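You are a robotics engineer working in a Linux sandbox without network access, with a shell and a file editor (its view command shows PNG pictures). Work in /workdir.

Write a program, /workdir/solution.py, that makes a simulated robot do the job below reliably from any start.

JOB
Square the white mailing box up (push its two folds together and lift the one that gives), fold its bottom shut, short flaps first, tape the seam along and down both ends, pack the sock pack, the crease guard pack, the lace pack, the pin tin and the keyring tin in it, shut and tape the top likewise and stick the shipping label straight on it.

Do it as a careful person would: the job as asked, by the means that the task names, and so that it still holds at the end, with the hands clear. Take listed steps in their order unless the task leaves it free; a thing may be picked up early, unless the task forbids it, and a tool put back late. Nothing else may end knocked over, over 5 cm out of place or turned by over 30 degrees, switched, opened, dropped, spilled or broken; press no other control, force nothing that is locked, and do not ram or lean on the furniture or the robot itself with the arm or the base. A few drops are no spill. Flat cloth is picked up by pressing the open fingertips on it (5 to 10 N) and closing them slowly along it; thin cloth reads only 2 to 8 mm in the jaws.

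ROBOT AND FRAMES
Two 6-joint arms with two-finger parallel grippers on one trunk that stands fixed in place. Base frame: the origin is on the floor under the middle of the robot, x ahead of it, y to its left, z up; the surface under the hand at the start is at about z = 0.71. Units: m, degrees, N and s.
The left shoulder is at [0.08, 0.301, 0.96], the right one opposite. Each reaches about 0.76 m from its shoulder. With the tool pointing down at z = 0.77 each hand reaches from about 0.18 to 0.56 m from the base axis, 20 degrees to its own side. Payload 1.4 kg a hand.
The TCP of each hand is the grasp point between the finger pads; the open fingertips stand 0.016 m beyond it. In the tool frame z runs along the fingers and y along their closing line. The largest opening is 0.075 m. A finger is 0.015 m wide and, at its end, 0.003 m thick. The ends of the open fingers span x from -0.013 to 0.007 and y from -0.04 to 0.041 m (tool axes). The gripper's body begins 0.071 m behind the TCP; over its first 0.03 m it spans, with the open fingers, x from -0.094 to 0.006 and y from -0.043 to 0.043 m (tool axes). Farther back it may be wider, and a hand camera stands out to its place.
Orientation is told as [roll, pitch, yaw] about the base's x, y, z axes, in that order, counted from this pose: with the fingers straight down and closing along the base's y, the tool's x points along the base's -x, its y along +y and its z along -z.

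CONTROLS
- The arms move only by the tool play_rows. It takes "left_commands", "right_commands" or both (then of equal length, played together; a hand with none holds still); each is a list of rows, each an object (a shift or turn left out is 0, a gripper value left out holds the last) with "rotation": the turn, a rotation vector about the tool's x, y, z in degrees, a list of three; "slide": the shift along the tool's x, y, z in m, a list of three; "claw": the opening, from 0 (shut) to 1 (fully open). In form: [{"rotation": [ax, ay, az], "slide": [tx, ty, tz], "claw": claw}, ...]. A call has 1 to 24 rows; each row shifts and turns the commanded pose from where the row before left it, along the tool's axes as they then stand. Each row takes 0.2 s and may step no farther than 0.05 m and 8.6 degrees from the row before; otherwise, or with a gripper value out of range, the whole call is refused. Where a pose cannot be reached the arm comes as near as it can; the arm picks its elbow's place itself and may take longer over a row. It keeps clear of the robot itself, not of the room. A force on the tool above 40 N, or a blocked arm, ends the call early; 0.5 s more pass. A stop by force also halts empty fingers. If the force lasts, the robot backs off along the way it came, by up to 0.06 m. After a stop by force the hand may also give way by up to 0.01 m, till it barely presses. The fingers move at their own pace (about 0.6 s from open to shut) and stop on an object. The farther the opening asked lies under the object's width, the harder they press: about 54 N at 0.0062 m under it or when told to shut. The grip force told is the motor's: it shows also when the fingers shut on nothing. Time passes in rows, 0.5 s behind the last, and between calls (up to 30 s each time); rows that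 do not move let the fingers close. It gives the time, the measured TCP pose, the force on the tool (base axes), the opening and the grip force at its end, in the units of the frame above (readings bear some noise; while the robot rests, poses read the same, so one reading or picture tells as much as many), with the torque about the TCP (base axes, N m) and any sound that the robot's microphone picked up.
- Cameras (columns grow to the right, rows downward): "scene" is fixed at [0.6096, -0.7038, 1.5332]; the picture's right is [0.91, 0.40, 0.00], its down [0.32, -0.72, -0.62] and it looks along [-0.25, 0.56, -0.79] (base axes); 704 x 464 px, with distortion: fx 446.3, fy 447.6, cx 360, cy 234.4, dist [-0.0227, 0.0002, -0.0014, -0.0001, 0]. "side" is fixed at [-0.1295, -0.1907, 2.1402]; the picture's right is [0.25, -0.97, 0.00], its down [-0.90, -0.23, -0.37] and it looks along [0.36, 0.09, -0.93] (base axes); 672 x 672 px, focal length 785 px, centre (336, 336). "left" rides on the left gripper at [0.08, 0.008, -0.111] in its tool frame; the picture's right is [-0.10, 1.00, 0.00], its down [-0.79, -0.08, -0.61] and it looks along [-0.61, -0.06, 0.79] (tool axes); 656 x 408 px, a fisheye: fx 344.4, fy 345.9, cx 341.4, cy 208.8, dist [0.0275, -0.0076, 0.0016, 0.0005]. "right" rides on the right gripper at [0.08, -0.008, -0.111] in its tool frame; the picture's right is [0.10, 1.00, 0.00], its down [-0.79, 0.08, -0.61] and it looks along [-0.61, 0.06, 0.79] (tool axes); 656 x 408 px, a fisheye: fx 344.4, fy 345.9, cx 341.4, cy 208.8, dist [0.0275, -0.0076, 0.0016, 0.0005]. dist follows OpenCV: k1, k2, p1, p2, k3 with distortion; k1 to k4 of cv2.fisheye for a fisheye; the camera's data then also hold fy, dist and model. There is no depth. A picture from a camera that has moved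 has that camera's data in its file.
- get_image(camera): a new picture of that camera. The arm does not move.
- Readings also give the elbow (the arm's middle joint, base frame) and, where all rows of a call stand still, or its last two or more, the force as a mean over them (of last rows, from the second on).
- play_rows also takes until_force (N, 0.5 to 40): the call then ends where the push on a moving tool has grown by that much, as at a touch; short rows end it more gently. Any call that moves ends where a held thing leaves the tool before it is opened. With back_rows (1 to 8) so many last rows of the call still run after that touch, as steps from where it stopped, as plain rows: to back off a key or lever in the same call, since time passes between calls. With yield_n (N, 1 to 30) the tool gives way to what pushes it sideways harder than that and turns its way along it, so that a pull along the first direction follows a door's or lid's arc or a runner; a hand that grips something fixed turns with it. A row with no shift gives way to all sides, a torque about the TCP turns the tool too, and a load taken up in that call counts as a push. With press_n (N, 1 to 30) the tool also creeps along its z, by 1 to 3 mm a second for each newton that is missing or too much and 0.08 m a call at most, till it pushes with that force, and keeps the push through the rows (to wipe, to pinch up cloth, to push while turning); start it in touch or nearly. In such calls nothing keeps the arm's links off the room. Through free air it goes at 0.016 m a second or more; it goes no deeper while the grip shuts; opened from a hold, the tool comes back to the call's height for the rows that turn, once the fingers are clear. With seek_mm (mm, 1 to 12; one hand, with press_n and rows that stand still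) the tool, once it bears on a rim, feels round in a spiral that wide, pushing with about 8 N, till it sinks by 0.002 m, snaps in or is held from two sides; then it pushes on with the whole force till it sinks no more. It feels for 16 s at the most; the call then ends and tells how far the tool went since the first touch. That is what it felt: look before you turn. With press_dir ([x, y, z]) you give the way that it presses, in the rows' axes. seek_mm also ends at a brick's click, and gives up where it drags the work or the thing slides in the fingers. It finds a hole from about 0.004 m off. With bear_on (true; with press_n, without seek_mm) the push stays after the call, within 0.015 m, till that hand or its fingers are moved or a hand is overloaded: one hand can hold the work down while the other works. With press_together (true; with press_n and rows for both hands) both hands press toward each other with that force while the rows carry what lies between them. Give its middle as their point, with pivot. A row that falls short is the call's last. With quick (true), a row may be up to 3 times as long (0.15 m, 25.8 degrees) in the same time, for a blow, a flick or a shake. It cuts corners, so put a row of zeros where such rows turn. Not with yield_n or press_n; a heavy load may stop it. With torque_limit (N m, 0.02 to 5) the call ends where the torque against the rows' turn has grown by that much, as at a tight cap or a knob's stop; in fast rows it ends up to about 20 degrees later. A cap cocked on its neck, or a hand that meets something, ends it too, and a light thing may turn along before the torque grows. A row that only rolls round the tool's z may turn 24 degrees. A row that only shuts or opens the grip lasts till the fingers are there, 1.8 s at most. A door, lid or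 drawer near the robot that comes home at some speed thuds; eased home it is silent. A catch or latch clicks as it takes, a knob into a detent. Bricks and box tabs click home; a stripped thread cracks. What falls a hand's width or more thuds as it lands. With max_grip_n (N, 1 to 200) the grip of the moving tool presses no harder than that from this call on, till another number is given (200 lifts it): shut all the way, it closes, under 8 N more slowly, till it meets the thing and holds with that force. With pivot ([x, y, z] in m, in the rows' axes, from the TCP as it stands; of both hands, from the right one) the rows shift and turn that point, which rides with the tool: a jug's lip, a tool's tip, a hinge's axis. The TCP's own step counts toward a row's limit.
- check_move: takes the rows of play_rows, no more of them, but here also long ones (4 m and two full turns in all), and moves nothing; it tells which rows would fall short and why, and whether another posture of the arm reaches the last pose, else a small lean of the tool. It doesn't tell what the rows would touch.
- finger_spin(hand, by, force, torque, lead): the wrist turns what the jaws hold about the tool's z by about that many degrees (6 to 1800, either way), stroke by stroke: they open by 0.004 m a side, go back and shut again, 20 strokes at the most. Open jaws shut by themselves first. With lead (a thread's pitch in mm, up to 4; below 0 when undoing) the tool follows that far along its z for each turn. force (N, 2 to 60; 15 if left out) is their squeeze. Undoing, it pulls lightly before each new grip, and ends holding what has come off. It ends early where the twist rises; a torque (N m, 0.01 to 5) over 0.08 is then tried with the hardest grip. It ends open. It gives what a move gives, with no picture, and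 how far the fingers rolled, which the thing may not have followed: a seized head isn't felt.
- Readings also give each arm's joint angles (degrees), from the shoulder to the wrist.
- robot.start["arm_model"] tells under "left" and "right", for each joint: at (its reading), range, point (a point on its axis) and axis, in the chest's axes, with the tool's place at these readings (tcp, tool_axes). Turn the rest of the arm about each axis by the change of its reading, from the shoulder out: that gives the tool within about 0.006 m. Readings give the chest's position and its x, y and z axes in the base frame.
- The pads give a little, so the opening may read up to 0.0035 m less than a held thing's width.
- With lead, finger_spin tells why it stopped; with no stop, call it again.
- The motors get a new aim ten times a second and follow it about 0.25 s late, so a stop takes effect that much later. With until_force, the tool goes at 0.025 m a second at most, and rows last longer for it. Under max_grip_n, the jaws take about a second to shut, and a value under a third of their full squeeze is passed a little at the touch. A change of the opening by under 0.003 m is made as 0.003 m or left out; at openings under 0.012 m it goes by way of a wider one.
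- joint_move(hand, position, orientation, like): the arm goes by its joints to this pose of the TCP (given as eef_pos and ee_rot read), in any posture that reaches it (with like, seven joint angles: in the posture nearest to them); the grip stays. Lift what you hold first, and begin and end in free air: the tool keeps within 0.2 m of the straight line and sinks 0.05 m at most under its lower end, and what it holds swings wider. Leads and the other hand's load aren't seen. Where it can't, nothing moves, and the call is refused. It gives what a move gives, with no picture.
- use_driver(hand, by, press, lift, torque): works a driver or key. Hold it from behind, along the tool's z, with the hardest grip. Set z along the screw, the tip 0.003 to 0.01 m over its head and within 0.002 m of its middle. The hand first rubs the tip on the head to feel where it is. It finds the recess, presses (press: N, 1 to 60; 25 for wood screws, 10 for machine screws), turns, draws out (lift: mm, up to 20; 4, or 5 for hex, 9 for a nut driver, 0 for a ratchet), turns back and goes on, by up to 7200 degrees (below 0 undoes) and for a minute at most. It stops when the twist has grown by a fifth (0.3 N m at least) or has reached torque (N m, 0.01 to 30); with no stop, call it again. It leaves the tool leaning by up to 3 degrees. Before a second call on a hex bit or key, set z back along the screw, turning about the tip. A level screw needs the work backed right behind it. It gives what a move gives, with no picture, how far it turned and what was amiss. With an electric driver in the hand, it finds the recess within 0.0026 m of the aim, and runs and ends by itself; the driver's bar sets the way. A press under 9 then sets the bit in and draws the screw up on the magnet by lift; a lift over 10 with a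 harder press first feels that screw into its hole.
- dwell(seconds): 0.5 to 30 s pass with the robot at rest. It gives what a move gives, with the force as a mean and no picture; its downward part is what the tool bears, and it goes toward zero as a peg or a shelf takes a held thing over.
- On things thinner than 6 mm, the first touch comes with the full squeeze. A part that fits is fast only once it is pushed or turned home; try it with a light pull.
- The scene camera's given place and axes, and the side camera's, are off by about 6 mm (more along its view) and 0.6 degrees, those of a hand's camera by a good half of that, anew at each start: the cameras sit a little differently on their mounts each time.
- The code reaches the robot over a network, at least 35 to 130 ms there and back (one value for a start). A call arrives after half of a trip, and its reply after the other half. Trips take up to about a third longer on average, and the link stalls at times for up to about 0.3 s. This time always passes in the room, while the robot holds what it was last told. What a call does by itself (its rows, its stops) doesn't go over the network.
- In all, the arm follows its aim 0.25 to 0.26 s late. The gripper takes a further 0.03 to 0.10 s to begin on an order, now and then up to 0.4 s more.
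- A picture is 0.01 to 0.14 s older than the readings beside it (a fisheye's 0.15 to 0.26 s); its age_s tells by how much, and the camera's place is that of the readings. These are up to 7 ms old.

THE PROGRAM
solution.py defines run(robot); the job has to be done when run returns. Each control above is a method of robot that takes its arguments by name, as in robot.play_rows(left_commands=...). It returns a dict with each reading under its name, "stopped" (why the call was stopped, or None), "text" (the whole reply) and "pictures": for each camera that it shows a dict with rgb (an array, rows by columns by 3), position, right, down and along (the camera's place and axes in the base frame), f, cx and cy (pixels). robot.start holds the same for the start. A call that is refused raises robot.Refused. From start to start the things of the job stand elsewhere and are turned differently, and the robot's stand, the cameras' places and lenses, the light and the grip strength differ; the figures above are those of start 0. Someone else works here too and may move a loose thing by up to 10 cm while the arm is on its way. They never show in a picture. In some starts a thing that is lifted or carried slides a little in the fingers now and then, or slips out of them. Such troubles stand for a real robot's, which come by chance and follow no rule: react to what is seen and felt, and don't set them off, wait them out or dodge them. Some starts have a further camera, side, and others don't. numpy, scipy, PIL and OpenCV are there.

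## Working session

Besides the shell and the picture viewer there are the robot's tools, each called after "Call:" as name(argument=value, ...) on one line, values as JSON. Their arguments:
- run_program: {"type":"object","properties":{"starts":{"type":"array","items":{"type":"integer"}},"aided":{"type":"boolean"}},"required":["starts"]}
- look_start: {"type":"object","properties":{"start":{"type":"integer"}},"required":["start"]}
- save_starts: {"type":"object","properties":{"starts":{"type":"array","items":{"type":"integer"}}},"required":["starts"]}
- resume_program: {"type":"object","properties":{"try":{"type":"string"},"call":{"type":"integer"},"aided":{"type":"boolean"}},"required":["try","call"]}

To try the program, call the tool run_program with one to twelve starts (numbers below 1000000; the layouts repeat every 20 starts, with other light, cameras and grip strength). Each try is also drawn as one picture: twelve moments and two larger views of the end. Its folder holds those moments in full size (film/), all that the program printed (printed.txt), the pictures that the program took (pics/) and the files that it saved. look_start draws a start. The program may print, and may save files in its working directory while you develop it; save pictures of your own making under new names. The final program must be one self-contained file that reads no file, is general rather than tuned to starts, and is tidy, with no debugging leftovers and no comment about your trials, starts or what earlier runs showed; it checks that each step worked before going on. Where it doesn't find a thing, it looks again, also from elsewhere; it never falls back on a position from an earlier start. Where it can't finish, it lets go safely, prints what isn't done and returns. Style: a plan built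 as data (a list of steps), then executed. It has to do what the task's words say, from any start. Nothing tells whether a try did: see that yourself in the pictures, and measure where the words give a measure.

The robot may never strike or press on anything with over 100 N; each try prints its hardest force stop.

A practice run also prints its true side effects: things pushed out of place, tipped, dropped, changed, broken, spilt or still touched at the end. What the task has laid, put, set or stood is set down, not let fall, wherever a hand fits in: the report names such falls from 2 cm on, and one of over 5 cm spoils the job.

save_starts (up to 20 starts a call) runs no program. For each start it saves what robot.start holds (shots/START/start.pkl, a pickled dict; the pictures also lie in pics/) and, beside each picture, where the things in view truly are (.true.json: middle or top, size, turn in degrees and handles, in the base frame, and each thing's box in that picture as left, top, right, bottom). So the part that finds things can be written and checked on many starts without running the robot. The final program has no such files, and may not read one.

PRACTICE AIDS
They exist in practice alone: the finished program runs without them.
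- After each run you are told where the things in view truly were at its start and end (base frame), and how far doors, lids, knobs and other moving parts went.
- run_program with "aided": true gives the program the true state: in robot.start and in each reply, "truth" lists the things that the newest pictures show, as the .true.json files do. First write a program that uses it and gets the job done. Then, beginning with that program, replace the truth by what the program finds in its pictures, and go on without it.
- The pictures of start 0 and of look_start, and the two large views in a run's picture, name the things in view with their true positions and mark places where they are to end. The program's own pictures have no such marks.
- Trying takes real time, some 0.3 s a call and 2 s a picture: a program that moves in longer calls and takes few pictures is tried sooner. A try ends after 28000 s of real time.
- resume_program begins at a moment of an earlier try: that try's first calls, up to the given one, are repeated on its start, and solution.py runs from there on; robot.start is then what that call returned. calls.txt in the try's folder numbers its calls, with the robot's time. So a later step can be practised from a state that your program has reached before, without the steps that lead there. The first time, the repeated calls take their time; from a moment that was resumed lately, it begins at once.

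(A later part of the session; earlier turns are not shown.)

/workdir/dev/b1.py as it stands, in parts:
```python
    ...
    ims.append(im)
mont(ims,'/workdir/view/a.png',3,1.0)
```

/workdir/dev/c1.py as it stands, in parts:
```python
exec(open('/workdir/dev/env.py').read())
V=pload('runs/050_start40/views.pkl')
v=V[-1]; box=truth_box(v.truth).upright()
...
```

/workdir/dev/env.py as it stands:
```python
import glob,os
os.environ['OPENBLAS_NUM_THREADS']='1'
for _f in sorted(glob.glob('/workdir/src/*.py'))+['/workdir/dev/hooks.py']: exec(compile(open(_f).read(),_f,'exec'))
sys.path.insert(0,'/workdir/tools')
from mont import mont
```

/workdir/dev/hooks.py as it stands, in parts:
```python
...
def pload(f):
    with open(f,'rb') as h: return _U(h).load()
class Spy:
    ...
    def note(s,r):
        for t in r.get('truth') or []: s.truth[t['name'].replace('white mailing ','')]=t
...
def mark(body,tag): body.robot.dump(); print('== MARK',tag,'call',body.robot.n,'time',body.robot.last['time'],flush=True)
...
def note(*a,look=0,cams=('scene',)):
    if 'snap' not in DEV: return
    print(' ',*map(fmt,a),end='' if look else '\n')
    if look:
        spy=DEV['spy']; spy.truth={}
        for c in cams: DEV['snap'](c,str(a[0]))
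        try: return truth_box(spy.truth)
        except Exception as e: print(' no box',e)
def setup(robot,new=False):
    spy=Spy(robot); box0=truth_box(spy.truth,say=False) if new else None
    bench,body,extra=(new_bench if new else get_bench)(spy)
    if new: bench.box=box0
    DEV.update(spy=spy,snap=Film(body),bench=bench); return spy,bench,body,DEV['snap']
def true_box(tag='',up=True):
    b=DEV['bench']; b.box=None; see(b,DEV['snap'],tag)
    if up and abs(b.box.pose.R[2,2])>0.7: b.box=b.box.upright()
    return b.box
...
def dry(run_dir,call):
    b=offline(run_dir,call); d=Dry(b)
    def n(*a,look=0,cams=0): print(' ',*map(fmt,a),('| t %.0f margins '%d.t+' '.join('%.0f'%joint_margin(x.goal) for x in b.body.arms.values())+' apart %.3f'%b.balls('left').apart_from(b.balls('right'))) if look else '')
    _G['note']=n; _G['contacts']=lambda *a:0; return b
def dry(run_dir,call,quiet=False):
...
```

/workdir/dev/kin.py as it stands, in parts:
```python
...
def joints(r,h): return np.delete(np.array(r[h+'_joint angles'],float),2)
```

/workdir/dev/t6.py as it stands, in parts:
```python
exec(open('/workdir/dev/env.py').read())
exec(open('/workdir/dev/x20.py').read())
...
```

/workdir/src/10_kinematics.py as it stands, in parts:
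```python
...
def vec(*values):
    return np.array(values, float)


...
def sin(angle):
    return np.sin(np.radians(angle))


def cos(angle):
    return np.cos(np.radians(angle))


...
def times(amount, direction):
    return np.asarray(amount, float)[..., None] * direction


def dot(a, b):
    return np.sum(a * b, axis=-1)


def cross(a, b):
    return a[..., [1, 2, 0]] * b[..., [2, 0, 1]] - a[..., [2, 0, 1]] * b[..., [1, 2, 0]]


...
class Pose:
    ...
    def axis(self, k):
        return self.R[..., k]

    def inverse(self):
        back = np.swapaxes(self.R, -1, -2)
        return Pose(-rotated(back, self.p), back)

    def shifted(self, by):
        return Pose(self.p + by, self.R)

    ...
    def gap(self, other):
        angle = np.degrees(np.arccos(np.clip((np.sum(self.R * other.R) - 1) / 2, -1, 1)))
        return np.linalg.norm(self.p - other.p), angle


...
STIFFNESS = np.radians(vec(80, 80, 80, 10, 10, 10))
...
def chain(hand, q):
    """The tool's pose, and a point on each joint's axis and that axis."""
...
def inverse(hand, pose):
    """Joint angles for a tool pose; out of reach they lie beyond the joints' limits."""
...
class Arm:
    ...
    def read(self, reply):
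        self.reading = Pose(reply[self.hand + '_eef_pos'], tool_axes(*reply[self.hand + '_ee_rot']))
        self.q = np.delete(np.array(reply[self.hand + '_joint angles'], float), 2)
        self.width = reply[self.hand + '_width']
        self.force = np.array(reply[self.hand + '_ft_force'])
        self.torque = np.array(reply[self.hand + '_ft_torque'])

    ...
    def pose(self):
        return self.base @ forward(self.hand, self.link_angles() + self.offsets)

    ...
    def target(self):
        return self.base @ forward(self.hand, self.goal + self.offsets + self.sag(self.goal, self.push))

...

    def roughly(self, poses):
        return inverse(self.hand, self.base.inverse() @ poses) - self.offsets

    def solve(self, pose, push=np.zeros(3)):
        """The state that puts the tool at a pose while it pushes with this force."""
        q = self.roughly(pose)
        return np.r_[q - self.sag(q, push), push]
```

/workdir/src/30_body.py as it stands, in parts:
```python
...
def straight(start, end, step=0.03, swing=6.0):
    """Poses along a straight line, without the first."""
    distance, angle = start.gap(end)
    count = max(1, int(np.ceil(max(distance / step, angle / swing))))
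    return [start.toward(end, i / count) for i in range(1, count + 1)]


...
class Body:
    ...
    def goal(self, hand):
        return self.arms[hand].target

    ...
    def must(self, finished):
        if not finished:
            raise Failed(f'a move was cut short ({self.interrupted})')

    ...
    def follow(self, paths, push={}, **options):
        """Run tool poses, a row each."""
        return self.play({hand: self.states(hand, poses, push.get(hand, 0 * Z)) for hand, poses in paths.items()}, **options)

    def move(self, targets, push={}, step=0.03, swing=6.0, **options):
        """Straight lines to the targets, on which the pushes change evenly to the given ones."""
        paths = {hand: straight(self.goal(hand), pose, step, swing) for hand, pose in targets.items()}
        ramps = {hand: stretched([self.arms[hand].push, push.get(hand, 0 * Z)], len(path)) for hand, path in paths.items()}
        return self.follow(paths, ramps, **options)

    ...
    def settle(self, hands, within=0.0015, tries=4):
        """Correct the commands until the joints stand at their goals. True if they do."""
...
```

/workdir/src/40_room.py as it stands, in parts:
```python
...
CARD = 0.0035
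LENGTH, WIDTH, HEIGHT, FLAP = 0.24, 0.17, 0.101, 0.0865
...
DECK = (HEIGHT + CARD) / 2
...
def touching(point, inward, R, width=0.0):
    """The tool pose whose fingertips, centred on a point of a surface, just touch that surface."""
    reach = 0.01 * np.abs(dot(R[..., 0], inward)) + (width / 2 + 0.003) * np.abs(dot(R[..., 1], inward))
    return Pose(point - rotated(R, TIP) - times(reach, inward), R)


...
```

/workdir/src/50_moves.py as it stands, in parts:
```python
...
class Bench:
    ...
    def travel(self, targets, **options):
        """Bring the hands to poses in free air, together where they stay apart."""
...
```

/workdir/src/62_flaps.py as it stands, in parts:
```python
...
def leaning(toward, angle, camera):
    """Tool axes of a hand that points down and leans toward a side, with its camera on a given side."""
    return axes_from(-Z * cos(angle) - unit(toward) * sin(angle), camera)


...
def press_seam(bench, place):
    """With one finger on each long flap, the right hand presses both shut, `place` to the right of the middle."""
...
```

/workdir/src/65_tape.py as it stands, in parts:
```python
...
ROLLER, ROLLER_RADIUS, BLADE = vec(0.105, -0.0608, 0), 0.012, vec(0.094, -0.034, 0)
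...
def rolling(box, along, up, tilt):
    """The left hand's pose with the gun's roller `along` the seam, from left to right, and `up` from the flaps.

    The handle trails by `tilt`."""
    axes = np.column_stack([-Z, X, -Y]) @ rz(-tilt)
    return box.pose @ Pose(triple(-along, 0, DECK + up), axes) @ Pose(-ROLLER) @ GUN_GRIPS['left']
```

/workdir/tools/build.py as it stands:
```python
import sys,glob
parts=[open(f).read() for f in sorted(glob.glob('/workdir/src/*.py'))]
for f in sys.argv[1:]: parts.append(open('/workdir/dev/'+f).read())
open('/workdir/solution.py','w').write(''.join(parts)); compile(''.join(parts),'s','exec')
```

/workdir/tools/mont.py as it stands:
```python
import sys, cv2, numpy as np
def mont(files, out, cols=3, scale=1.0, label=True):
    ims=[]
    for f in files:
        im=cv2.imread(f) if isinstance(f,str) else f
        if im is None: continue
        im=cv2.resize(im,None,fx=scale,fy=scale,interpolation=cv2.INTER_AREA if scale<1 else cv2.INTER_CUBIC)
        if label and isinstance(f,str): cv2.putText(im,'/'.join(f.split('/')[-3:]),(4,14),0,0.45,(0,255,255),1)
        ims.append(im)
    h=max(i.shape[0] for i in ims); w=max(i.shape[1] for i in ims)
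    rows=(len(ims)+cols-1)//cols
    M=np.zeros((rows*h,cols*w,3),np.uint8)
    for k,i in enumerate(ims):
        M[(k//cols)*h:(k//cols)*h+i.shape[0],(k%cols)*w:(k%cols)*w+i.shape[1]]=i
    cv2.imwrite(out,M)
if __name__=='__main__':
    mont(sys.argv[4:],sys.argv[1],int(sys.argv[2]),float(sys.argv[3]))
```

```bash
cd /workdir
cat > dev/x21.py <<'E'
def go(bench):
    body=bench.body; box=true_box('passed'); arm=body.arms['left']
    e=LENGTH/2+CARD; r=ROLLER_RADIUS; g=25; u=box.pose.axis(0); C=('right','scene','side')
    bench.travel({'left':rolling(box,-e-r-0.05,0.04,g)}); press_seam(bench,0.06)
    box=true_box('pressed')
    body.move({'left':rolling(box,-e-r-0.015,-0.025,g)}); body.settle(['left'])
    note('ready',arm.miss,look=1,cams=C); mark(body,'ready')
    hold=body.goal('right')
    body.move({'left':rolling(box,-e-r,-0.025,g)},step=0.005)
    body.move({'left':rolling(box,-e-r,-0.025,g),'right':hold},{'left':-4*u,'right':-13*Z+4*u},rest=3)
    note('wall',arm.miss,arm.force,look=1,cams=C)
    body.move({'left':rolling(box,-e-r,0,g),'right':hold},{'left':-4*u,'right':-13*Z+4*u},step=0.005,rest=2)
    note('edge',arm.miss,arm.force,look=1,cams=C)
    a=np.linspace(0,90,7)[1:]; n=times(cos(a),u)+times(sin(a),Z)
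    body.follow({'left':rolling(box,-e-r*cos(a),r*sin(a),g),'right':[hold]*6},{'left':-4*n-times(sin(a),u),'right':-13*Z+times(4*cos(a)+sin(a),u)},rest=2)
    note('top',arm.miss,arm.force,look=1,cams=C); mark(body,'top')
    for x in (-0.07,-0.02):
        body.move({'left':rolling(box,x,r,g),'right':hold},{'left':-7*Z-2*u,'right':-13*Z+2*u},step=0.008,rest=2)
        note('along',x,arm.miss,arm.force,look=1,cams=C)
    mark(body,'mid')
def run(robot):
    spy,bench,body,snap=setup(robot); go(bench); print([k for k in spy.truth if 'box' not in k])
E
python3 tools/build.py hooks.py x21.py
```

```text
(no output)
```

Call:
resume_program(try="055_start40", call=162, aided=true)

```text
start 40: the program crashed; ended at 298 s after 0 calls; force stops 0; side effects: tape gun is still touched; picture: runs/056_start40/film.png
truly, at the start (base frame, m): white mailing box middle [0.335, 0.035, 0.712], turned -90.0 degrees; sock pack middle [0.445, 0.37, 0.735], turned -90.0 degrees; white mailing box inside top [0.29, 0.035, 0.798], turned -90.0 degrees; crease guard pack middle [0.35, 0.375, 0.733], turned -90.0 degrees; lace pack middle [0.26, 0.38, 0.729], turned -90.0 degrees; pin tin middle [0.405, 0.25, 0.729], turned -90.0 degrees; keyring tin middle [0.29, 0.255, 0.727], turned -90.0 degrees; shipping label middle [0.37, -0.512, 0.791], turned -90.0 degrees; white mailing box front bottom flap middle [0.241, 0.035, 0.712], turned to 0.0 degrees (shut 90.0, open 0.0); white mailing box left bottom flap middle [0.245, 0.07, 0.719], turned to 0.0 degrees (shut 90.0, open 0.0); white mailing box left wall middle [0.335, 0.07, 0.719], turned to 2.0 degrees (shut 90.0, open 0.0); white mailing box back bottom flap middle [0.241, -0.135, 0.722], turned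 to 0.0 degrees (shut 90.0, open 0.0); white mailing box back wall middle [0.335, -0.135, 0.722], turned to 178.0 degrees (shut 90.0, open 0.0); white mailing box right bottom flap middle [0.245, -0.17, 0.715], turned to -0.0 degrees (shut 90.0, open 0.0); white mailing box right wall middle [0.335, -0.17, 0.715], turned to 2.0 degrees (shut 90.0, open 0.0); white mailing box front top flap middle [0.429, 0.035, 0.712], turned to 0.0 degrees (shut 90.0, open 0.0)
truly, at the end (base frame, m): white mailing box middle [0.268, -0.022, 0.846], turned -85.0 degrees; sock pack middle [0.445, 0.37, 0.735], turned -90.0 degrees; white mailing box inside top [0.354, -0.014, 0.891], turned -85.0 degrees; crease guard pack middle [0.35, 0.375, 0.733], turned -90.0 degrees; lace pack middle [0.26, 0.38, 0.729], turned -90.0 degrees; pin tin middle [0.405, 0.25, 0.729], turned -90.0 degrees; keyring tin middle [0.29, 0.255, 0.727], turned -90.0 degrees; shipping label middle [0.37, -0.512, 0.791], turned -90.0 degrees; red tape gun middle [0.503, -0.032, 1.048], turned -30.0 degrees; white mailing box back bottom flap middle [0.409, -0.009, 0.926], turned to 47.3 degrees (shut 90.0, open 0.0); white mailing box front bottom flap middle [0.302, -0.019, 0.924], turned to 51.3 degrees (shut 90.0, open 0.0); white mailing box right bottom flap middle [0.362, -0.092, 0.893], turned to 90.3 degrees (shut 90.0, open 0.0); white mailing box left bottom flap middle [0.347, 0.064, 0.892], turned to 91.0 degrees (shut 90.0, open 0.0); white mailing box back wall middle [0.441, -0.006, 0.846], turned to 90.0 degrees (shut 90.0, open 0.0); white mailing box right wall middle [0.366, -0.135, 0.846], turned to 90.0 degrees (shut 90.0, open 0.0); white mailing box left wall middle [0.343, 0.107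, 0.846], turned to 90.0 degrees (shut 90.0, open 0.0)
truly, parts that move: white mailing box front bottom flap turns from 90 (shut) to 0 (open) degrees: 0 at the start, 0 to 51.5 on the way, 51.3 at the end; white mailing box left bottom flap turns from 90 (shut) to 0 (open) degrees: 0 at the start, 0 to 91.1 on the way, 91 at the end; white mailing box left wall turns from 90 (shut) to 0 (open) degrees: 2 at the start, 2 to 90 on the way, 90 at the end; white mailing box back bottom flap turns from 90 (shut) to 0 (open) degrees: 0 at the start, 0 to 50.3 on the way, 47.3 at the end; white mailing box back wall turns from 90 (shut) to 0 (open) degrees: 178 at the start, 90 to 178 on the way, 90 at the end; white mailing box right bottom flap turns from 90 (shut) to 0 (open) degrees: -0 at the start, -0 to 90.4 on the way, 90.3 at the end; white mailing box right wall turns from 90 (shut) to 0 (open) degrees: 2 at the start, 2 to 90 on the way, 90 at the end; white mailing box front top flap turns from 90 (shut) to 0 (open) degrees: 0 at the start, 0 to 0.8 on the way, 0.8 at the end
Traceback (most recent call last):
  File "solution.py", line 1560, in run
    spy,bench,body,snap=setup(robot); go(bench); print([k for k in spy.truth if 'box' not in k])
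                        ~~~~~^^^^^^^
  File "solution.py", line 1481, in setup
    bench,body,extra=(new_bench if new else get_bench)(spy)
                     ~~~~~~~~~~~~~~~~~~~~~~~~~~~~~~~~~^^^^^
  File "solution.py", line 1460, in get_bench
    body,extra=load_state(spy)
               ~~~~~~~~~~^^^^^
  File "solution.py", line 1389, in load_state
    if best is None or best[0]>0.003: body,extra,n=pload(glob.glob('/workdir/state/*_t64.pkl')[0])[0],{},41; assert abs(spy.start['time']-64)<1,best and best[0]
                                                                                                                    ^^^^^^^^^^^^^^^^^^^^^^^^^^^
AssertionError: 0.003600000000000069
```

```bash
cd /workdir && sed -i 's/best is None or best\[0\]>0.003/best is None or best[0]>0.008/' dev/hooks.py && python3 tools/build.py hooks.py x21.py
```

```text
(no output)
```

Call:
resume_program(try="055_start40", call=162, aided=true)

```text
start 40: the program ran to its end; ended at 342 s after 42 calls; force stops 0; side effects: tape gun is still touched; prize carton back bottom is still touched; prize carton front bottom is still touched; picture: runs/057_start40/film.png
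truly, at the start (base frame, m): white mailing box middle [0.335, 0.035, 0.712], turned -90.0 degrees; sock pack middle [0.445, 0.37, 0.735], turned -90.0 degrees; white mailing box inside top [0.29, 0.035, 0.798], turned -90.0 degrees; crease guard pack middle [0.35, 0.375, 0.733], turned -90.0 degrees; lace pack middle [0.26, 0.38, 0.729], turned -90.0 degrees; pin tin middle [0.405, 0.25, 0.729], turned -90.0 degrees; keyring tin middle [0.29, 0.255, 0.727], turned -90.0 degrees; shipping label middle [0.37, -0.512, 0.791], turned -90.0 degrees; white mailing box front bottom flap middle [0.241, 0.035, 0.712], turned to 0.0 degrees (shut 90.0, open 0.0); white mailing box left bottom flap middle [0.245, 0.07, 0.719], turned to 0.0 degrees (shut 90.0, open 0.0); white mailing box left wall middle [0.335, 0.07, 0.719], turned to 2.0 degrees (shut 90.0, open 0.0); white mailing box back bottom flap middle [0.241, -0.135, 0.722], turned to 0.0 degrees (shut 90.0, open 0.0); white mailing box back wall middle [0.335, -0.135, 0.722], turned to 178.0 degrees (shut 90.0, open 0.0); white mailing box right bottom flap middle [0.245, -0.17, 0.715], turned to -0.0 degrees (shut 90.0, open 0.0); white mailing box right wall middle [0.335, -0.17, 0.715], turned to 2.0 degrees (shut 90.0, open 0.0); white mailing box front top flap middle [0.429, 0.035, 0.712], turned to 0.0 degrees (shut 90.0, open 0.0)
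truly, at the end (base frame, m): white mailing box middle [0.268, -0.022, 0.846], turned -85.0 degrees; sock pack middle [0.445, 0.37, 0.735], turned -90.0 degrees; white mailing box inside top [0.354, -0.014, 0.891], turned -85.0 degrees; crease guard pack middle [0.35, 0.375, 0.733], turned -90.0 degrees; lace pack middle [0.26, 0.38, 0.729], turned -90.0 degrees; pin tin middle [0.405, 0.25, 0.729], turned -90.0 degrees; keyring tin middle [0.29, 0.255, 0.727], turned -90.0 degrees; shipping label middle [0.37, -0.512, 0.791], turned -90.0 degrees; white mailing box right bottom flap middle [0.362, -0.093, 0.893], turned to 90.8 degrees (shut 90.0, open 0.0); white mailing box back bottom flap middle [0.398, -0.01, 0.897], turned to 90.3 degrees (shut 90.0, open 0.0); white mailing box front bottom flap middle [0.311, -0.018, 0.897], turned to 90.3 degrees (shut 90.0, open 0.0); white mailing box right wall middle [0.366, -0.136, 0.846], turned to 89.9 degrees (shut 90.0, open 0.0); white mailing box back wall middle [0.441, -0.006, 0.846], turned to 90.1 degrees (shut 90.0, open 0.0); white mailing box left bottom flap middle [0.347, 0.064, 0.892], turned to 91.0 degrees (shut 90.0, open 0.0); red tape gun middle [0.304, 0.186, 0.956], turned -130.0 degrees; white mailing box right top flap middle [0.366, -0.136, 0.757], turned to -0.0 degrees (shut 90.0, open 0.0)
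truly, parts that move: white mailing box front bottom flap turns from 90 (shut) to 0 (open) degrees: 0 at the start, 0 to 90.3 on the way, 90.3 at the end; white mailing box left bottom flap turns from 90 (shut) to 0 (open) degrees: 0 at the start, 0 to 91 on the way, 91 at the end; white mailing box left wall turns from 90 (shut) to 0 (open) degrees: 2 at the start, 2 to 2 on the way, 2 at the end; white mailing box back bottom flap turns from 90 (shut) to 0 (open) degrees: 0 at the start, 0 to 90.3 on the way, 90.3 at the end; white mailing box back wall turns from 90 (shut) to 0 (open) degrees: 178 at the start, 90 to 178 on the way, 90.1 at the end; white mailing box right bottom flap turns from 90 (shut) to 0 (open) degrees: -0 at the start, -0 to 90.8 on the way, 90.8 at the end; white mailing box right wall turns from 90 (shut) to 0 (open) degrees: 2 at the start, 2 to 90 on the way, 89.9 at the end; white mailing box front top flap turns from 90 (shut) to 0 (open) degrees: 0 at the start, 0 to 0 on the way, 0 at the end
== RESUMED 170
  passed   box [ 0.355 -0.014  0.846] u [-0.09  1.   -0.  ] w [ 0. -0. -1.] yaw 95.4 corner 90.0 fit mm 0.5/8 B:91,90,51,47 T:0,0,0,0
  pressed   box [ 0.355 -0.014  0.846] u [-0.09  1.   -0.  ] w [ 0. -0. -1.] yaw 95.4 corner 90.0 fit mm 0.7/8 B:91,90,90,90 T:0,-0,0,0
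  ready [ 0.    -0.001 -0.   ]   box [ 0.355 -0.014  0.846] u [-0.09  1.   -0.  ] w [ 0. -0. -1.] yaw 95.4 corner 90.0 fit mm 0.7/8 B:91,91,90,90 T:0,-0,0,0
== MARK ready call 191 time 327.4
  !! 192 329.1 play_rows {'heard': 'rip'} None
  wall [ 0.001  0.004 -0.001] [-0.1  2.1 -4.4]   box [ 0.355 -0.014  0.846] u [-0.09  1.   -0.  ] w [ 0. -0. -1.] yaw 95.4 corner 90.0 fit mm 0.7/8 B:91,91,90,90 T:0,-0,0,0
  edge [-0.     0.003 -0.007] [-2.5  3.3 -8.7]   box [ 0.355 -0.014  0.846] u [-0.09  1.   -0.  ] w [ 0. -0. -1.] yaw 95.4 corner 90.0 fit mm 0.7/8 B:91,91,90,90 T:0,-0,0,0
  top [-0.023  0.011 -0.026] [-2.   0.6 -8. ]   box [ 0.355 -0.014  0.846] u [-0.09  1.   -0.  ] w [ 0. -0. -1.] yaw 95.4 corner 90.1 fit mm 0.7/8 B:91,91,90,90 T:0,-0,0,0
== MARK top call 204 time 336.0
  along -0.07 [-0.043  0.058 -0.06 ] [-0.8  3.3 -7.4]   box [ 0.355 -0.014  0.846] u [-0.09  1.   -0.  ] w [ 0. -0. -1.] yaw 95.4 corner 90.1 fit mm 0.7/8 B:91,91,90,90 T:0,-0,0,0
  along -0.02 [-0.056  0.105 -0.082] [-0.9  6.4 -8.7]   box [ 0.355 -0.014  0.846] u [-0.09  1.   -0.  ] w [ 0. -0. -1.] yaw 95.4 corner 90.1 fit mm 0.7/8 B:91,91,90,90 T:0,-0,0,0
== MARK mid call 212 time 341.7
['sock pack', 'crease guard pack', 'lace pack', 'pin tin', 'keyring tin', 'shipping label', 'red tape gun']
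```

```bash
cd /workdir && cat > tools/z <<'E'
#!/usr/bin/env python3
# tools/z cols cam x0 y0 x1 y1 scale [first last]: crops of all views of a camera in the latest run (R=...)
exec(open('/workdir/dev/env.py').read())
d=os.environ.get('R') or sorted(glob.glob('/workdir/runs/*'))[-1]
a=sys.argv; V=[v for v in pload(d+'/views.pkl') if v.name==a[2]]; x0,y0,x1,y1=map(int,a[3:7]); s=float(a[7]); ims=[]
if len(a)>8: V=[V[int(i)] for i in a[8:]]
for v in V:
    im=cv2.cvtColor(v.rgb,cv2.COLOR_RGB2BGR)[y0:y1,x0:x1]; g=float(os.environ.get('G',1)); im=(255*(im/255.)**g).astype(np.uint8)
    im=cv2.resize(im,None,fx=s,fy=s,interpolation=cv2.INTER_CUBIC if s>1 else cv2.INTER_AREA); cv2.putText(im,getattr(v,'tag',''),(4,18),0,0.6,(0,255,255),2); ims.append(im)
mont(ims,'/workdir/view/a.png',int(a[1]),1.0); print(len(V))
E
chmod +x tools/z; tools/z 3 scene 340 30 560 270 1.9 2 3 4 5 6 7
```

```text
6
```

View /workdir/view/a.png

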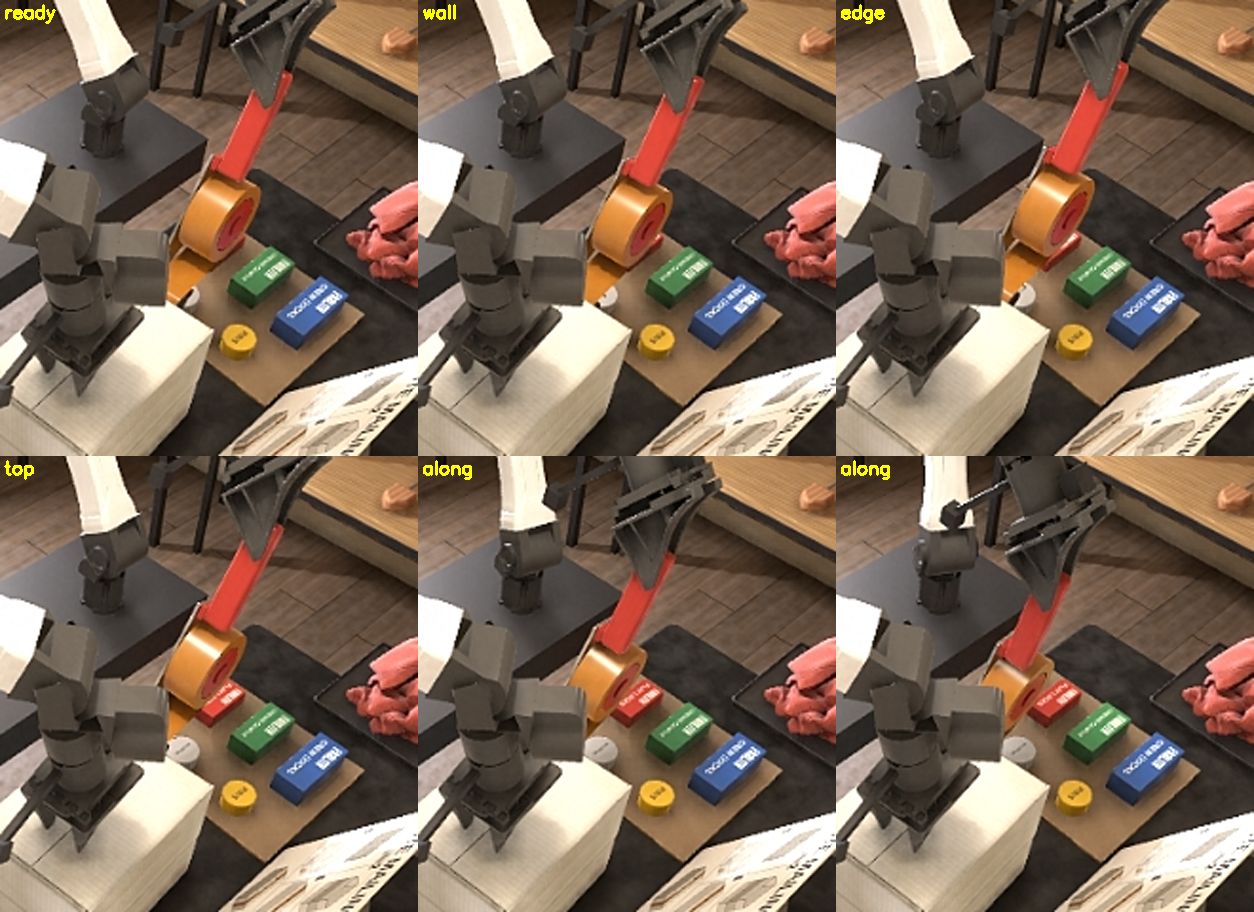

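```bash
cd /workdir && tools/z 3 right 200 150 480 400 1.5
```

```text
6
```

View /workdir/view/a.png

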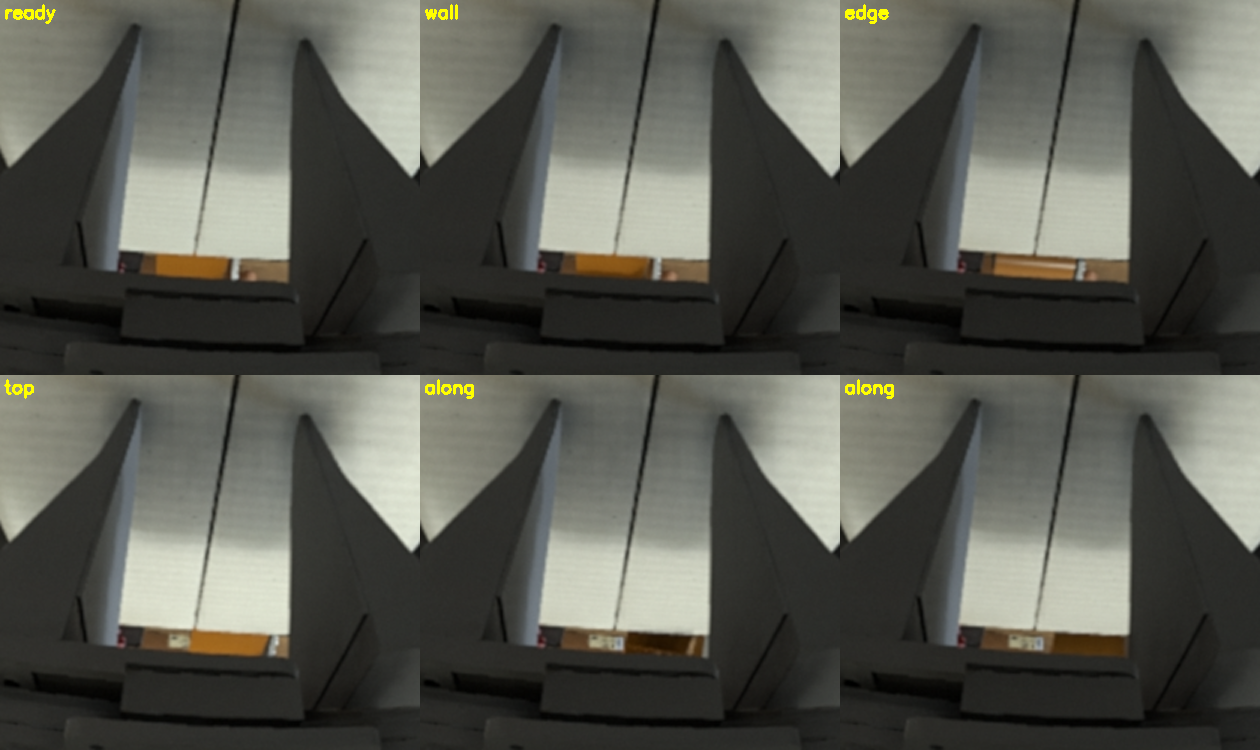

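```bash
cd /workdir && grep -n ' 32[67]\.' runs/057_start40/calls.txt; python3 - <<'E'
import re
p='/workdir/src/10_kinematics.py'; s=open(p).read()
s=s.replace('''    def roughly(self, poses):''','''    def spring_force(self, shift):
        """The force that shifts the point of contact by so much against the soft joints."""
        tool, points, axes = chain(self.hand, self.goal)
        levers = cross(axes, tool(self.contact) - points)
        return np.linalg.solve(levers.T @ (np.radians(1 / STIFFNESS)[:, None] * levers), shift)

    def roughly(self, poses):''')
open(p,'w').write(s)
E
cat > dev/x22.py <<'E'
C=('scene','side')
def where(bench):
    p=bench.box.pose.inverse()(bench.body.pose('left')(bench.body.arms['left'].contact)); return vec(-p[0],p[1],p[2]-DECK)
def draw(bench,end,normal,push,hold,back=1,step=0.006):
    body=bench.body; arm=body.arms['left']; u=bench.box.pose.axis(0); stay=body.goal('right')
    for k in range(40):
        path=straight(body.goal('left'),end,step,2)[:3]
        if k and np.linalg.norm(miss)>0.015: path=[body.goal('left')]
        body.must(body.follow({'left':path,'right':[stay]*len(path)},{'left':push,'right':-hold*Z-back*dot(push,u)*u}))
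        miss=arm.miss-dot(arm.miss,normal)*normal
        fix=arm.spring_force(-0.7*miss); push=push+np.clip(fix-dot(fix,normal)*normal,-1.5,1.5)
        print('   at',(where(bench)*1000).round(),'miss',(arm.miss*1000).round(),'push',arm.push.round(1),'F',arm.force)
        if body.goal('left').gap(end)[0]<0.001 and np.linalg.norm(miss)<0.005: return push
def go(bench):
    body=bench.body; box=bench.box; arm=body.arms['left']
    e=LENGTH/2+CARD; r=ROLLER_RADIUS; g=25; u=box.pose.axis(0); v=box.pose.axis(1)
    hold=body.goal('right')
    body.move({'left':rolling(box,-e-r,-0.025,g)},step=0.005)
    body.move({'left':rolling(box,-e-r,-0.025,g),'right':hold},{'left':-4*u,'right':-13*Z+4*u},rest=3)
    push=draw(bench,rolling(box,-e-r,0.004,g),u,-3*u+3*Z,13)
    note('edge',look=1,cams=C)
    push=draw(bench,rolling(box,-e+0.005,r+0.002,g),0*Z,push-0.5*push[2]*Z,13,step=0.004)
    note('top',look=1,cams=C+('right',)); mark(body,'top')
    push=draw(bench,rolling(box,-0.025,r,g),Z,push*(1,1,0)-9*Z,13)
    note('mid',look=1,cams=C+('right',)); mark(body,'mid')
    body.move({'left':body.goal('left'),'right':hold},{'left':-10*Z,'right':-13*Z},rest=2)
    body.move({'right':hold.shifted(0.03*Z-0.02*u)},step=0.008)
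    note('lifted',where(bench),look=1,cams=C+('right',))
    side=touching(box.pose((-0.05,0.068,DECK)),-Z,leaning(v-0.3*u,20,-u))
    body.move({'right':side.shifted(0.03*Z)},claw=0); body.settle(['right'])
    body.move({'right':side},step=0.008); body.move({'right':side},{'right':-14*Z},rest=2)
    note('aside',where(bench),look=1,cams=C+('right',)); mark(body,'aside')
    push=draw(bench,rolling(box,e-0.01,r,15),Z,push*(1,1,0)-7*Z,14,back=0.5)
    note('end',look=1,cams=C+('right',)); mark(body,'end')
def run(robot):
    spy,bench,body,snap=setup(robot); go(bench)
E
python3 tools/build.py hooks.py x22.py
```

```text
179:179 326.2 s play_rows
180:180 327.4 s play_rows
181:181 327.5 s get_image
182:182 327.6 s get_image
183:183 327.8 s get_image
```

Call:
resume_program(try="057_start40", call=180, aided=true)

```text
start 40: the program crashed; ended at 376 s after 56 calls; force stops 0; side effects: tape gun is still touched; prize carton front bottom is still touched; picture: runs/058_start40/film.png
truly, at the start (base frame, m): white mailing box middle [0.335, 0.035, 0.712], turned -90.0 degrees; sock pack middle [0.445, 0.37, 0.735], turned -90.0 degrees; white mailing box inside top [0.29, 0.035, 0.798], turned -90.0 degrees; crease guard pack middle [0.35, 0.375, 0.733], turned -90.0 degrees; lace pack middle [0.26, 0.38, 0.729], turned -90.0 degrees; pin tin middle [0.405, 0.25, 0.729], turned -90.0 degrees; keyring tin middle [0.29, 0.255, 0.727], turned -90.0 degrees; shipping label middle [0.37, -0.512, 0.791], turned -90.0 degrees; white mailing box front bottom flap middle [0.241, 0.035, 0.712], turned to 0.0 degrees (shut 90.0, open 0.0); white mailing box left bottom flap middle [0.245, 0.07, 0.719], turned to 0.0 degrees (shut 90.0, open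 0.0); white mailing box left wall middle [0.335, 0.07, 0.719], turned to 2.0 degrees (shut 90.0, open 0.0); white mailing box back bottom flap middle [0.241, -0.135, 0.722], turned to 0.0 degrees (shut 90.0, open 0.0); white mailing box back wall middle [0.335, -0.135, 0.722], turned to 178.0 degrees (shut 90.0, open 0.0); white mailing box right bottom flap middle [0.245, -0.17, 0.715], turned to -0.0 degrees (shut 90.0, open 0.0); white mailing box right wall middle [0.335, -0.17, 0.715], turned to 2.0 degrees (shut 90.0, open 0.0); white mailing box front top flap middle [0.429, 0.035, 0.712], turned to 0.0 degrees (shut 90.0, open 0.0)
truly, at the end (base frame, m): white mailing box middle [0.267, 0.022, 0.846], turned -92.0 degrees; sock pack middle [0.445, 0.37, 0.735], turned -90.0 degrees; white mailing box inside top [0.354, 0.02, 0.891], turned -92.0 degrees; crease guard pack middle [0.35, 0.375, 0.733], turned -90.0 degrees; pin tin middle [0.405, 0.25, 0.729], turned -90.0 degrees; keyring tin middle [0.29, 0.255, 0.727], turned -90.0 degrees; shipping label middle [0.37, -0.512, 0.791], turned -90.0 degrees; white mailing box right bottom flap middle [0.353, -0.062, 0.893], turned to 90.7 degrees (shut 90.0, open 0.0); white mailing box back bottom flap middle [0.397, 0.013, 0.897], turned to 90.3 degrees (shut 90.0, open 0.0); white mailing box front bottom flap middle [0.31, 0.021, 0.897], turned to 90.3 degrees (shut 90.0, open 0.0); white mailing box right wall middle [0.35, -0.105, 0.846], turned to 87.8 degrees (shut 90.0, open 0.0); white mailing box back wall middle [0.44, 0.011, 0.846], turned to 92.2 degrees (shut 90.0, open 0.0); red tape gun middle [0.371, 0.189, 1.015], turned -75.0 degrees; white mailing box right top flap middle [0.35,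 -0.105, 0.757], turned to 0.0 degrees (shut 90.0, open 0.0); white mailing box back top flap middle [0.44, 0.011, 0.753], turned to -0.1 degrees (shut 90.0, open 0.0); white mailing box front top flap middle [0.267, 0.022, 0.753], turned to 0.7 degrees (shut 90.0, open 0.0)
truly, parts that move: white mailing box front bottom flap turns from 90 (shut) to 0 (open) degrees: 0 at the start, 0 to 90.4 on the way, 90.3 at the end; white mailing box left bottom flap turns from 90 (shut) to 0 (open) degrees: 0 at the start, 0 to 91.5 on the way, 91.3 at the end; white mailing box left wall turns from 90 (shut) to 0 (open) degrees: 2 at the start, 2 to 2 on the way, 2 at the end; white mailing box back bottom flap turns from 90 (shut) to 0 (open) degrees: 0 at the start, 0 to 90.3 on the way, 90.3 at the end; white mailing box back wall turns from 90 (shut) to 0 (open) degrees: 178 at the start, 90 to 178 on the way, 92.2 at the end; white mailing box right bottom flap turns from 90 (shut) to 0 (open) degrees: -0 at the start, -0 to 91.1 on the way, 90.7 at the end; white mailing box right wall turns from 90 (shut) to 0 (open) degrees: 2 at the start, 2 to 90 on the way, 87.8 at the end; white mailing box front top flap turns from 90 (shut) to 0 (open) degrees: 0 at the start, 0 to 0.7 on the way, 0.7 at the end
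55 -0.015  0.846] u [-0.09  1.   -0.  ] w [ 0. -0. -1.] yaw 95.4 corner 90.1 fit mm 0.8/8 B:91,91,90,90 T:0,-0,0,0
== MARK top call 230 time 359.1
  !! 231 361.4 play_rows {'heard': 'snap'} None
   at [-211.   93.  -66.] miss [-103.  100.  -80.] push [-2.5  3.3 -9. ] F [-0.7  1.  -3.2]
   at [-199.   76.  -62.] miss [-84.  91. -75.] push [-1.   1.8 -9. ] F [-1.6  1.1 -3.1]
   at [-183.   56.  -54.] miss [-63.  76. -68.] push [ 0.5  0.3 -9. ] F [-0.1  0.6 -3.4]
   at [-165.   35.  -43.] miss [-40.  60. -57.] push [ 2.  -1.2 -9. ] F [ 0.   1.2 -3.6]
   at [-147.   13.  -31.] miss [-17.  44. -45.] push [ 3.5 -2.7 -9. ] F [ 0.1  1.  -4. ]
   at [-134.   -6.  -19.] miss [  2.  33. -33.] push [ 5.  -4.2 -9. ] F [-0.6  2.5 -4.6]
   at [-135.  -23.  -14.] miss [ 19.  35. -28.] push [ 6.5 -5.7 -9. ] F [-0.7  4.  -4.7]
   at [-137.  -40.   -8.] miss [ 36.  39. -22.] push [ 8.  -7.2 -9. ] F [-1.2  5.1 -6. ]
   at [-137.  -43.   -6.] miss [ 38.  41. -21.] push [ 8.1 -8.7 -9. ] F [-2.   4.8 -6. ]
   at [-138.  -44.   -6.] miss [ 38.  41. -21.] push [  8.2 -10.2  -9. ] F [-2.7  6.3 -5.5]
   at [-136.  -45.   -5.] miss [ 39.  41. -21.] push [  8.5 -11.7  -9. ] F [-3.8  7.4 -5.9]
   at [-137.  -45.   -5.] miss [ 40.  42. -22.] push [  8.5 -13.2  -9. ] F [-2.5  8.7 -5.9]
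  !! 243 372.1 play_rows {'stopped in row 1 (left hand)': 'the arm was blocked; the commanded pose is now the measured one'} stopped in row 1 (left hand): the arm was blocked; the commanded pose is now the measured one
Traceback (most recent call last):
  File "solution.py", line 1580, in run
    spy,bench,body,snap=setup(robot); go(bench)
                                      ~~^^^^^^^
  File "solution.py", line 1568, in go
    push=draw(bench,rolling(box,-0.025,r,g),Z,push*(1,1,0)-9*Z,13)
  File "solution.py", line 1553, in draw
    body.must(body.follow({'left':path,'right':[stay]*len(path)},{'left':push,'right':-hold*Z-back*dot(push,u)*u}))
    ~~~~~~~~~^^^^^^^^^^^^^^^^^^^^^^^^^^^^^^^^^^^^^^^^^^^^^^^^^^^^^^^^^^^^^^^^^^^^^^^^^^^^^^^^^^^^^^^^^^^^^^^^^^^^^^
  File "solution.py", line 598, in must
    raise Failed(f'a move was cut short ({self.interrupted})')
<run_path>.Failed: a move was cut short (stopped in row 1 (left hand): the arm was blocked; the commanded pose is now the measured one)
```

```bash
cd /workdir && head -36 runs/058_start40/printed.txt | cut -c1-150; tools/z 2 scene 340 30 560 270 2.2
```

```text
== RESUMED 191
  !! 193 330.3 play_rows {'heard': 'rip'} None
  !! 194 331.5 play_rows {'heard': 'rip'} None
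   at [-114.  -15.   19.] miss [ 17. -20.  27.] push [ 0.3 -3.   3. ] F [-1.7  0.6 -7.1]
   at [-88.  -4.  32.] miss [  9. -47.  40.] push [ 1.8 -2.7  1.5] F [-1.5 -0.1 -6.4]
   at [-109.  -29.   26.] miss [ 32. -23.  34.] push [ 3.3 -2.   0. ] F [-1.9 -1.5 -6.4]
   at [-127.  -51.   25.] miss [53. -3. 33.] push [ 4.8 -1.8 -1.5] F [-0.8 -2.1 -6.3]
   at [-137.  -56.   20.] miss [56.  8. 27.] push [ 4.2 -1.9 -3. ] F [-0.5 -0.5 -3.6]
   at [-138.  -34.    6.] miss [35.  7. 14.] push [ 2.7 -2.1 -2.7] F [-0.1 -0.4 -3.5]
   at [-134.  -24.    5.] miss [25.  1. 12.] push [ 1.2 -2.3 -1.5] F [ 0.3  1.  -3.4]
   at [-135.  -22.    3.] miss [23.  3. 11.] push [ 0.3 -2.4 -1.7] F [ 1.3  1.1 -2.5]
   at [-137.    8.  -11.] miss [-7.  1. -3.] push [-0.7 -2.5 -1.5] F [-0.5  1.7 -2.4]
   at [-137.   18.  -11.] miss [-18.  -1. -15.] push [-0.4 -2.4 -1.6] F [-1.1  0.2 -8.1]
   at [-138.   17.  -10.] miss [-17.   1. -14.] push [-0.9 -2.5 -0.1] F [-0.9  1.5 -7.4]
   at [-138.   17.  -10.] miss [-17.   1. -14.] push [-1.4 -2.5  1.4] F [-0.6  3.1 -7.2]
   at [-139.   16.   -9.] miss [-16.   2. -12.] push [-2.  -2.5  2.9] F [-0.3  3.9 -7.8]
   at [-139.   15.   -6.] miss [-15.   2. -10.] push [-2.3 -2.6  4.4] F [-0.4  4.7 -7.7]
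   at [-138.   11.    0.] miss [-10.   1.  -3.] push [-2.3 -2.6  5.6] F [ 0.1  5.5 -5.6]
  !! 209 344.2 play_rows {'heard': 'rip'} None
   at [-68.  29.  49.] miss [-22. -70.  46.] push [-1.5 -2.5  4.7] F [ 0.5  0.3 -4.4]
   at [-86.   4.  43.] miss [  1. -50.  39.] push [ 0.  -1.4  3.2] F [-0.7  0.6 -5. ]
   at [-113.  -21.   34.] miss [ 24. -20.  30.] push [ 1.5 -0.6  1.7] F [-1.4 -1.7 -6.1]
   at [-129.  -41.   32.] miss [42. -2. 29.] push [ 3.  -0.4  0.2] F [-1.1 -1.1 -4.1]
   at [-141.  -49.   29.] miss [49. 10. 25.] push [ 3.1 -0.4 -1.3] F [-0.5 -1.  -3.9]
   at [-144.  -34.   19.] miss [34. 12. 15.] push [ 1.6 -0.6 -1.6] F [-0.5 -1.9 -2.7]
   at [-136.   -8.   12.] miss [9. 2. 8.] push [ 0.1 -0.7 -0.9] F [ 1.2 -0.8 -1.7]
   at [-136.   -1.    5.] miss [1. 1. 1.] push [ 0.5 -0.7 -2.4] F [-0.4 -0.3 -2. ]
  edge   box [ 0.355 -0.015  0.846] u [-0.09  1.   -0.  ] w [ 0. -0. -1.] yaw 95.4 corner 90.1 fit mm 0.8/8 B:91,91,90,90 T:0,-0,0,0
   at [-133.   -2.    2.] miss [ 2.  8. -8.] push [ 0.7 -0.7 -1.5] F [-1.8  2.1 -7.4]
   at [-129.   -5.    7.] miss [ 5. 11. -7.] push [-0.1 -0.1  0. ] F [-0.7  2.5 -6.8]
   at [-125.   -5.   10.] miss [ 5.  7. -4.] push [-0.6 -0.1  0.9] F [-0.5  1.1 -5.3]
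   at [-124.   -6.   12.] miss [ 5.  6. -2.] push [-1.2  0.2  1.9] F [-0.7  1.3 -7. ]
   at [-108.    5.   18.] miss [ -3. -11.   4.] push [-1.5  0.2  2.3] F [ 0.7  1.5 -6.4]
   at [-107.    5.   19.] miss [ -4. -12.   5.] push [-1.8  1.   2.8] F [-0.3 -0.2 -6.2]
   at [-111.    3.   16.] miss [-2. -8.  2.] push [-2.   1.9  3.1] F [-1.6  1.  -7.2]
   at [-114.    3.   15.] miss [-2. -5.  1.] push [-2.3  2.6  3.6] F [ 1.  -1.2 -5.1]
2
```

View /workdir/view/a.png

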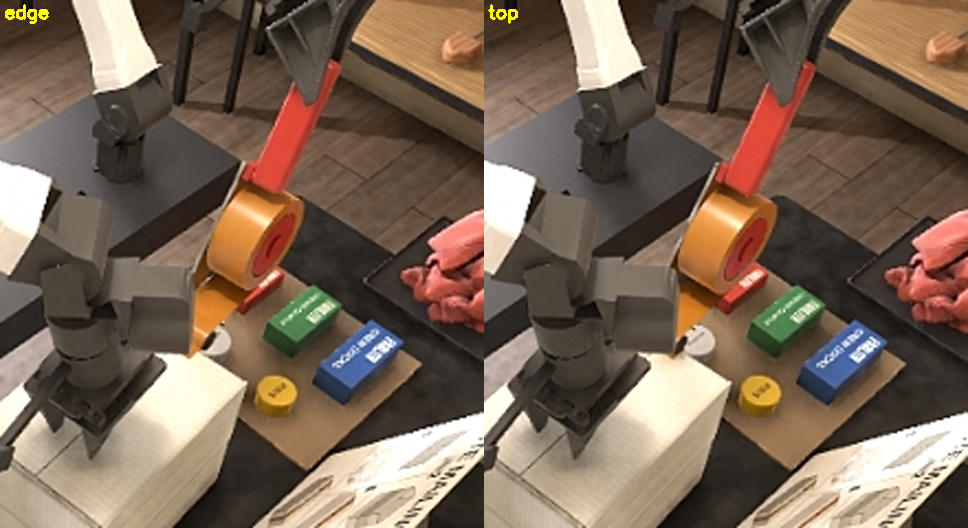

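```bash
cd /workdir && python3 - <<'E'
import cv2,glob,numpy as np
ims=[]
for d in ('057','058'):
    f=sorted(glob.glob(f'runs/{d}_start40/film/*.png')); print(f[-3:])
    for x in f[-3:]:
        im=cv2.imread(x); ims.append(cv2.resize(im[60:260,330:540],None,fx=2,fy=2,interpolation=cv2.INTER_CUBIC))
cv2.imwrite('view/a.png',np.vstack([np.hstack(ims[:3]),np.hstack(ims[3:])]))
E
cat > dev/t6.py <<'E'
exec(open('/workdir/dev/env.py').read())
b=dry('/workdir/runs/057_start40',180); a=b.body.arms['left']
K=np.array([a.spring_force(v) for v in np.eye(3)]); C=np.linalg.inv(K)*1000; print(C); w,V=np.linalg.eigh(C); print(w,V.T); print(a.goal, chain('left',a.goal)[1], a.target(a.contact))
E
python3 dev/t6.py
```

```text
['runs/057_start40/film/09_339s.png', 'runs/057_start40/film/10_342s.png', 'runs/057_start40/film/11_342s.png']
['runs/058_start40/film/09_359s.png', 'runs/058_start40/film/10_359s.png', 'runs/058_start40/film/11_376s.png']
[[17.883  6.276  6.047]
 [ 6.276 14.781 -5.535]
 [ 6.047 -5.535  8.157]]
[ 0.836 17.004 22.982] [[-0.447  0.496  0.744]
 [ 0.337 -0.677  0.654]
 [-0.829 -0.543 -0.135]]
[ -9.946 -34.248 116.496  45.114  69.907  19.231] [[ 0.06   0.3    0.96 ]
 [ 0.08   0.303  0.96 ]
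 [-0.067  0.278  1.178]
 [ 0.164  0.318  1.271]
 [ 0.222  0.328  1.226]
 [ 0.222  0.328  1.226]] [0.34  0.136 0.873]
```

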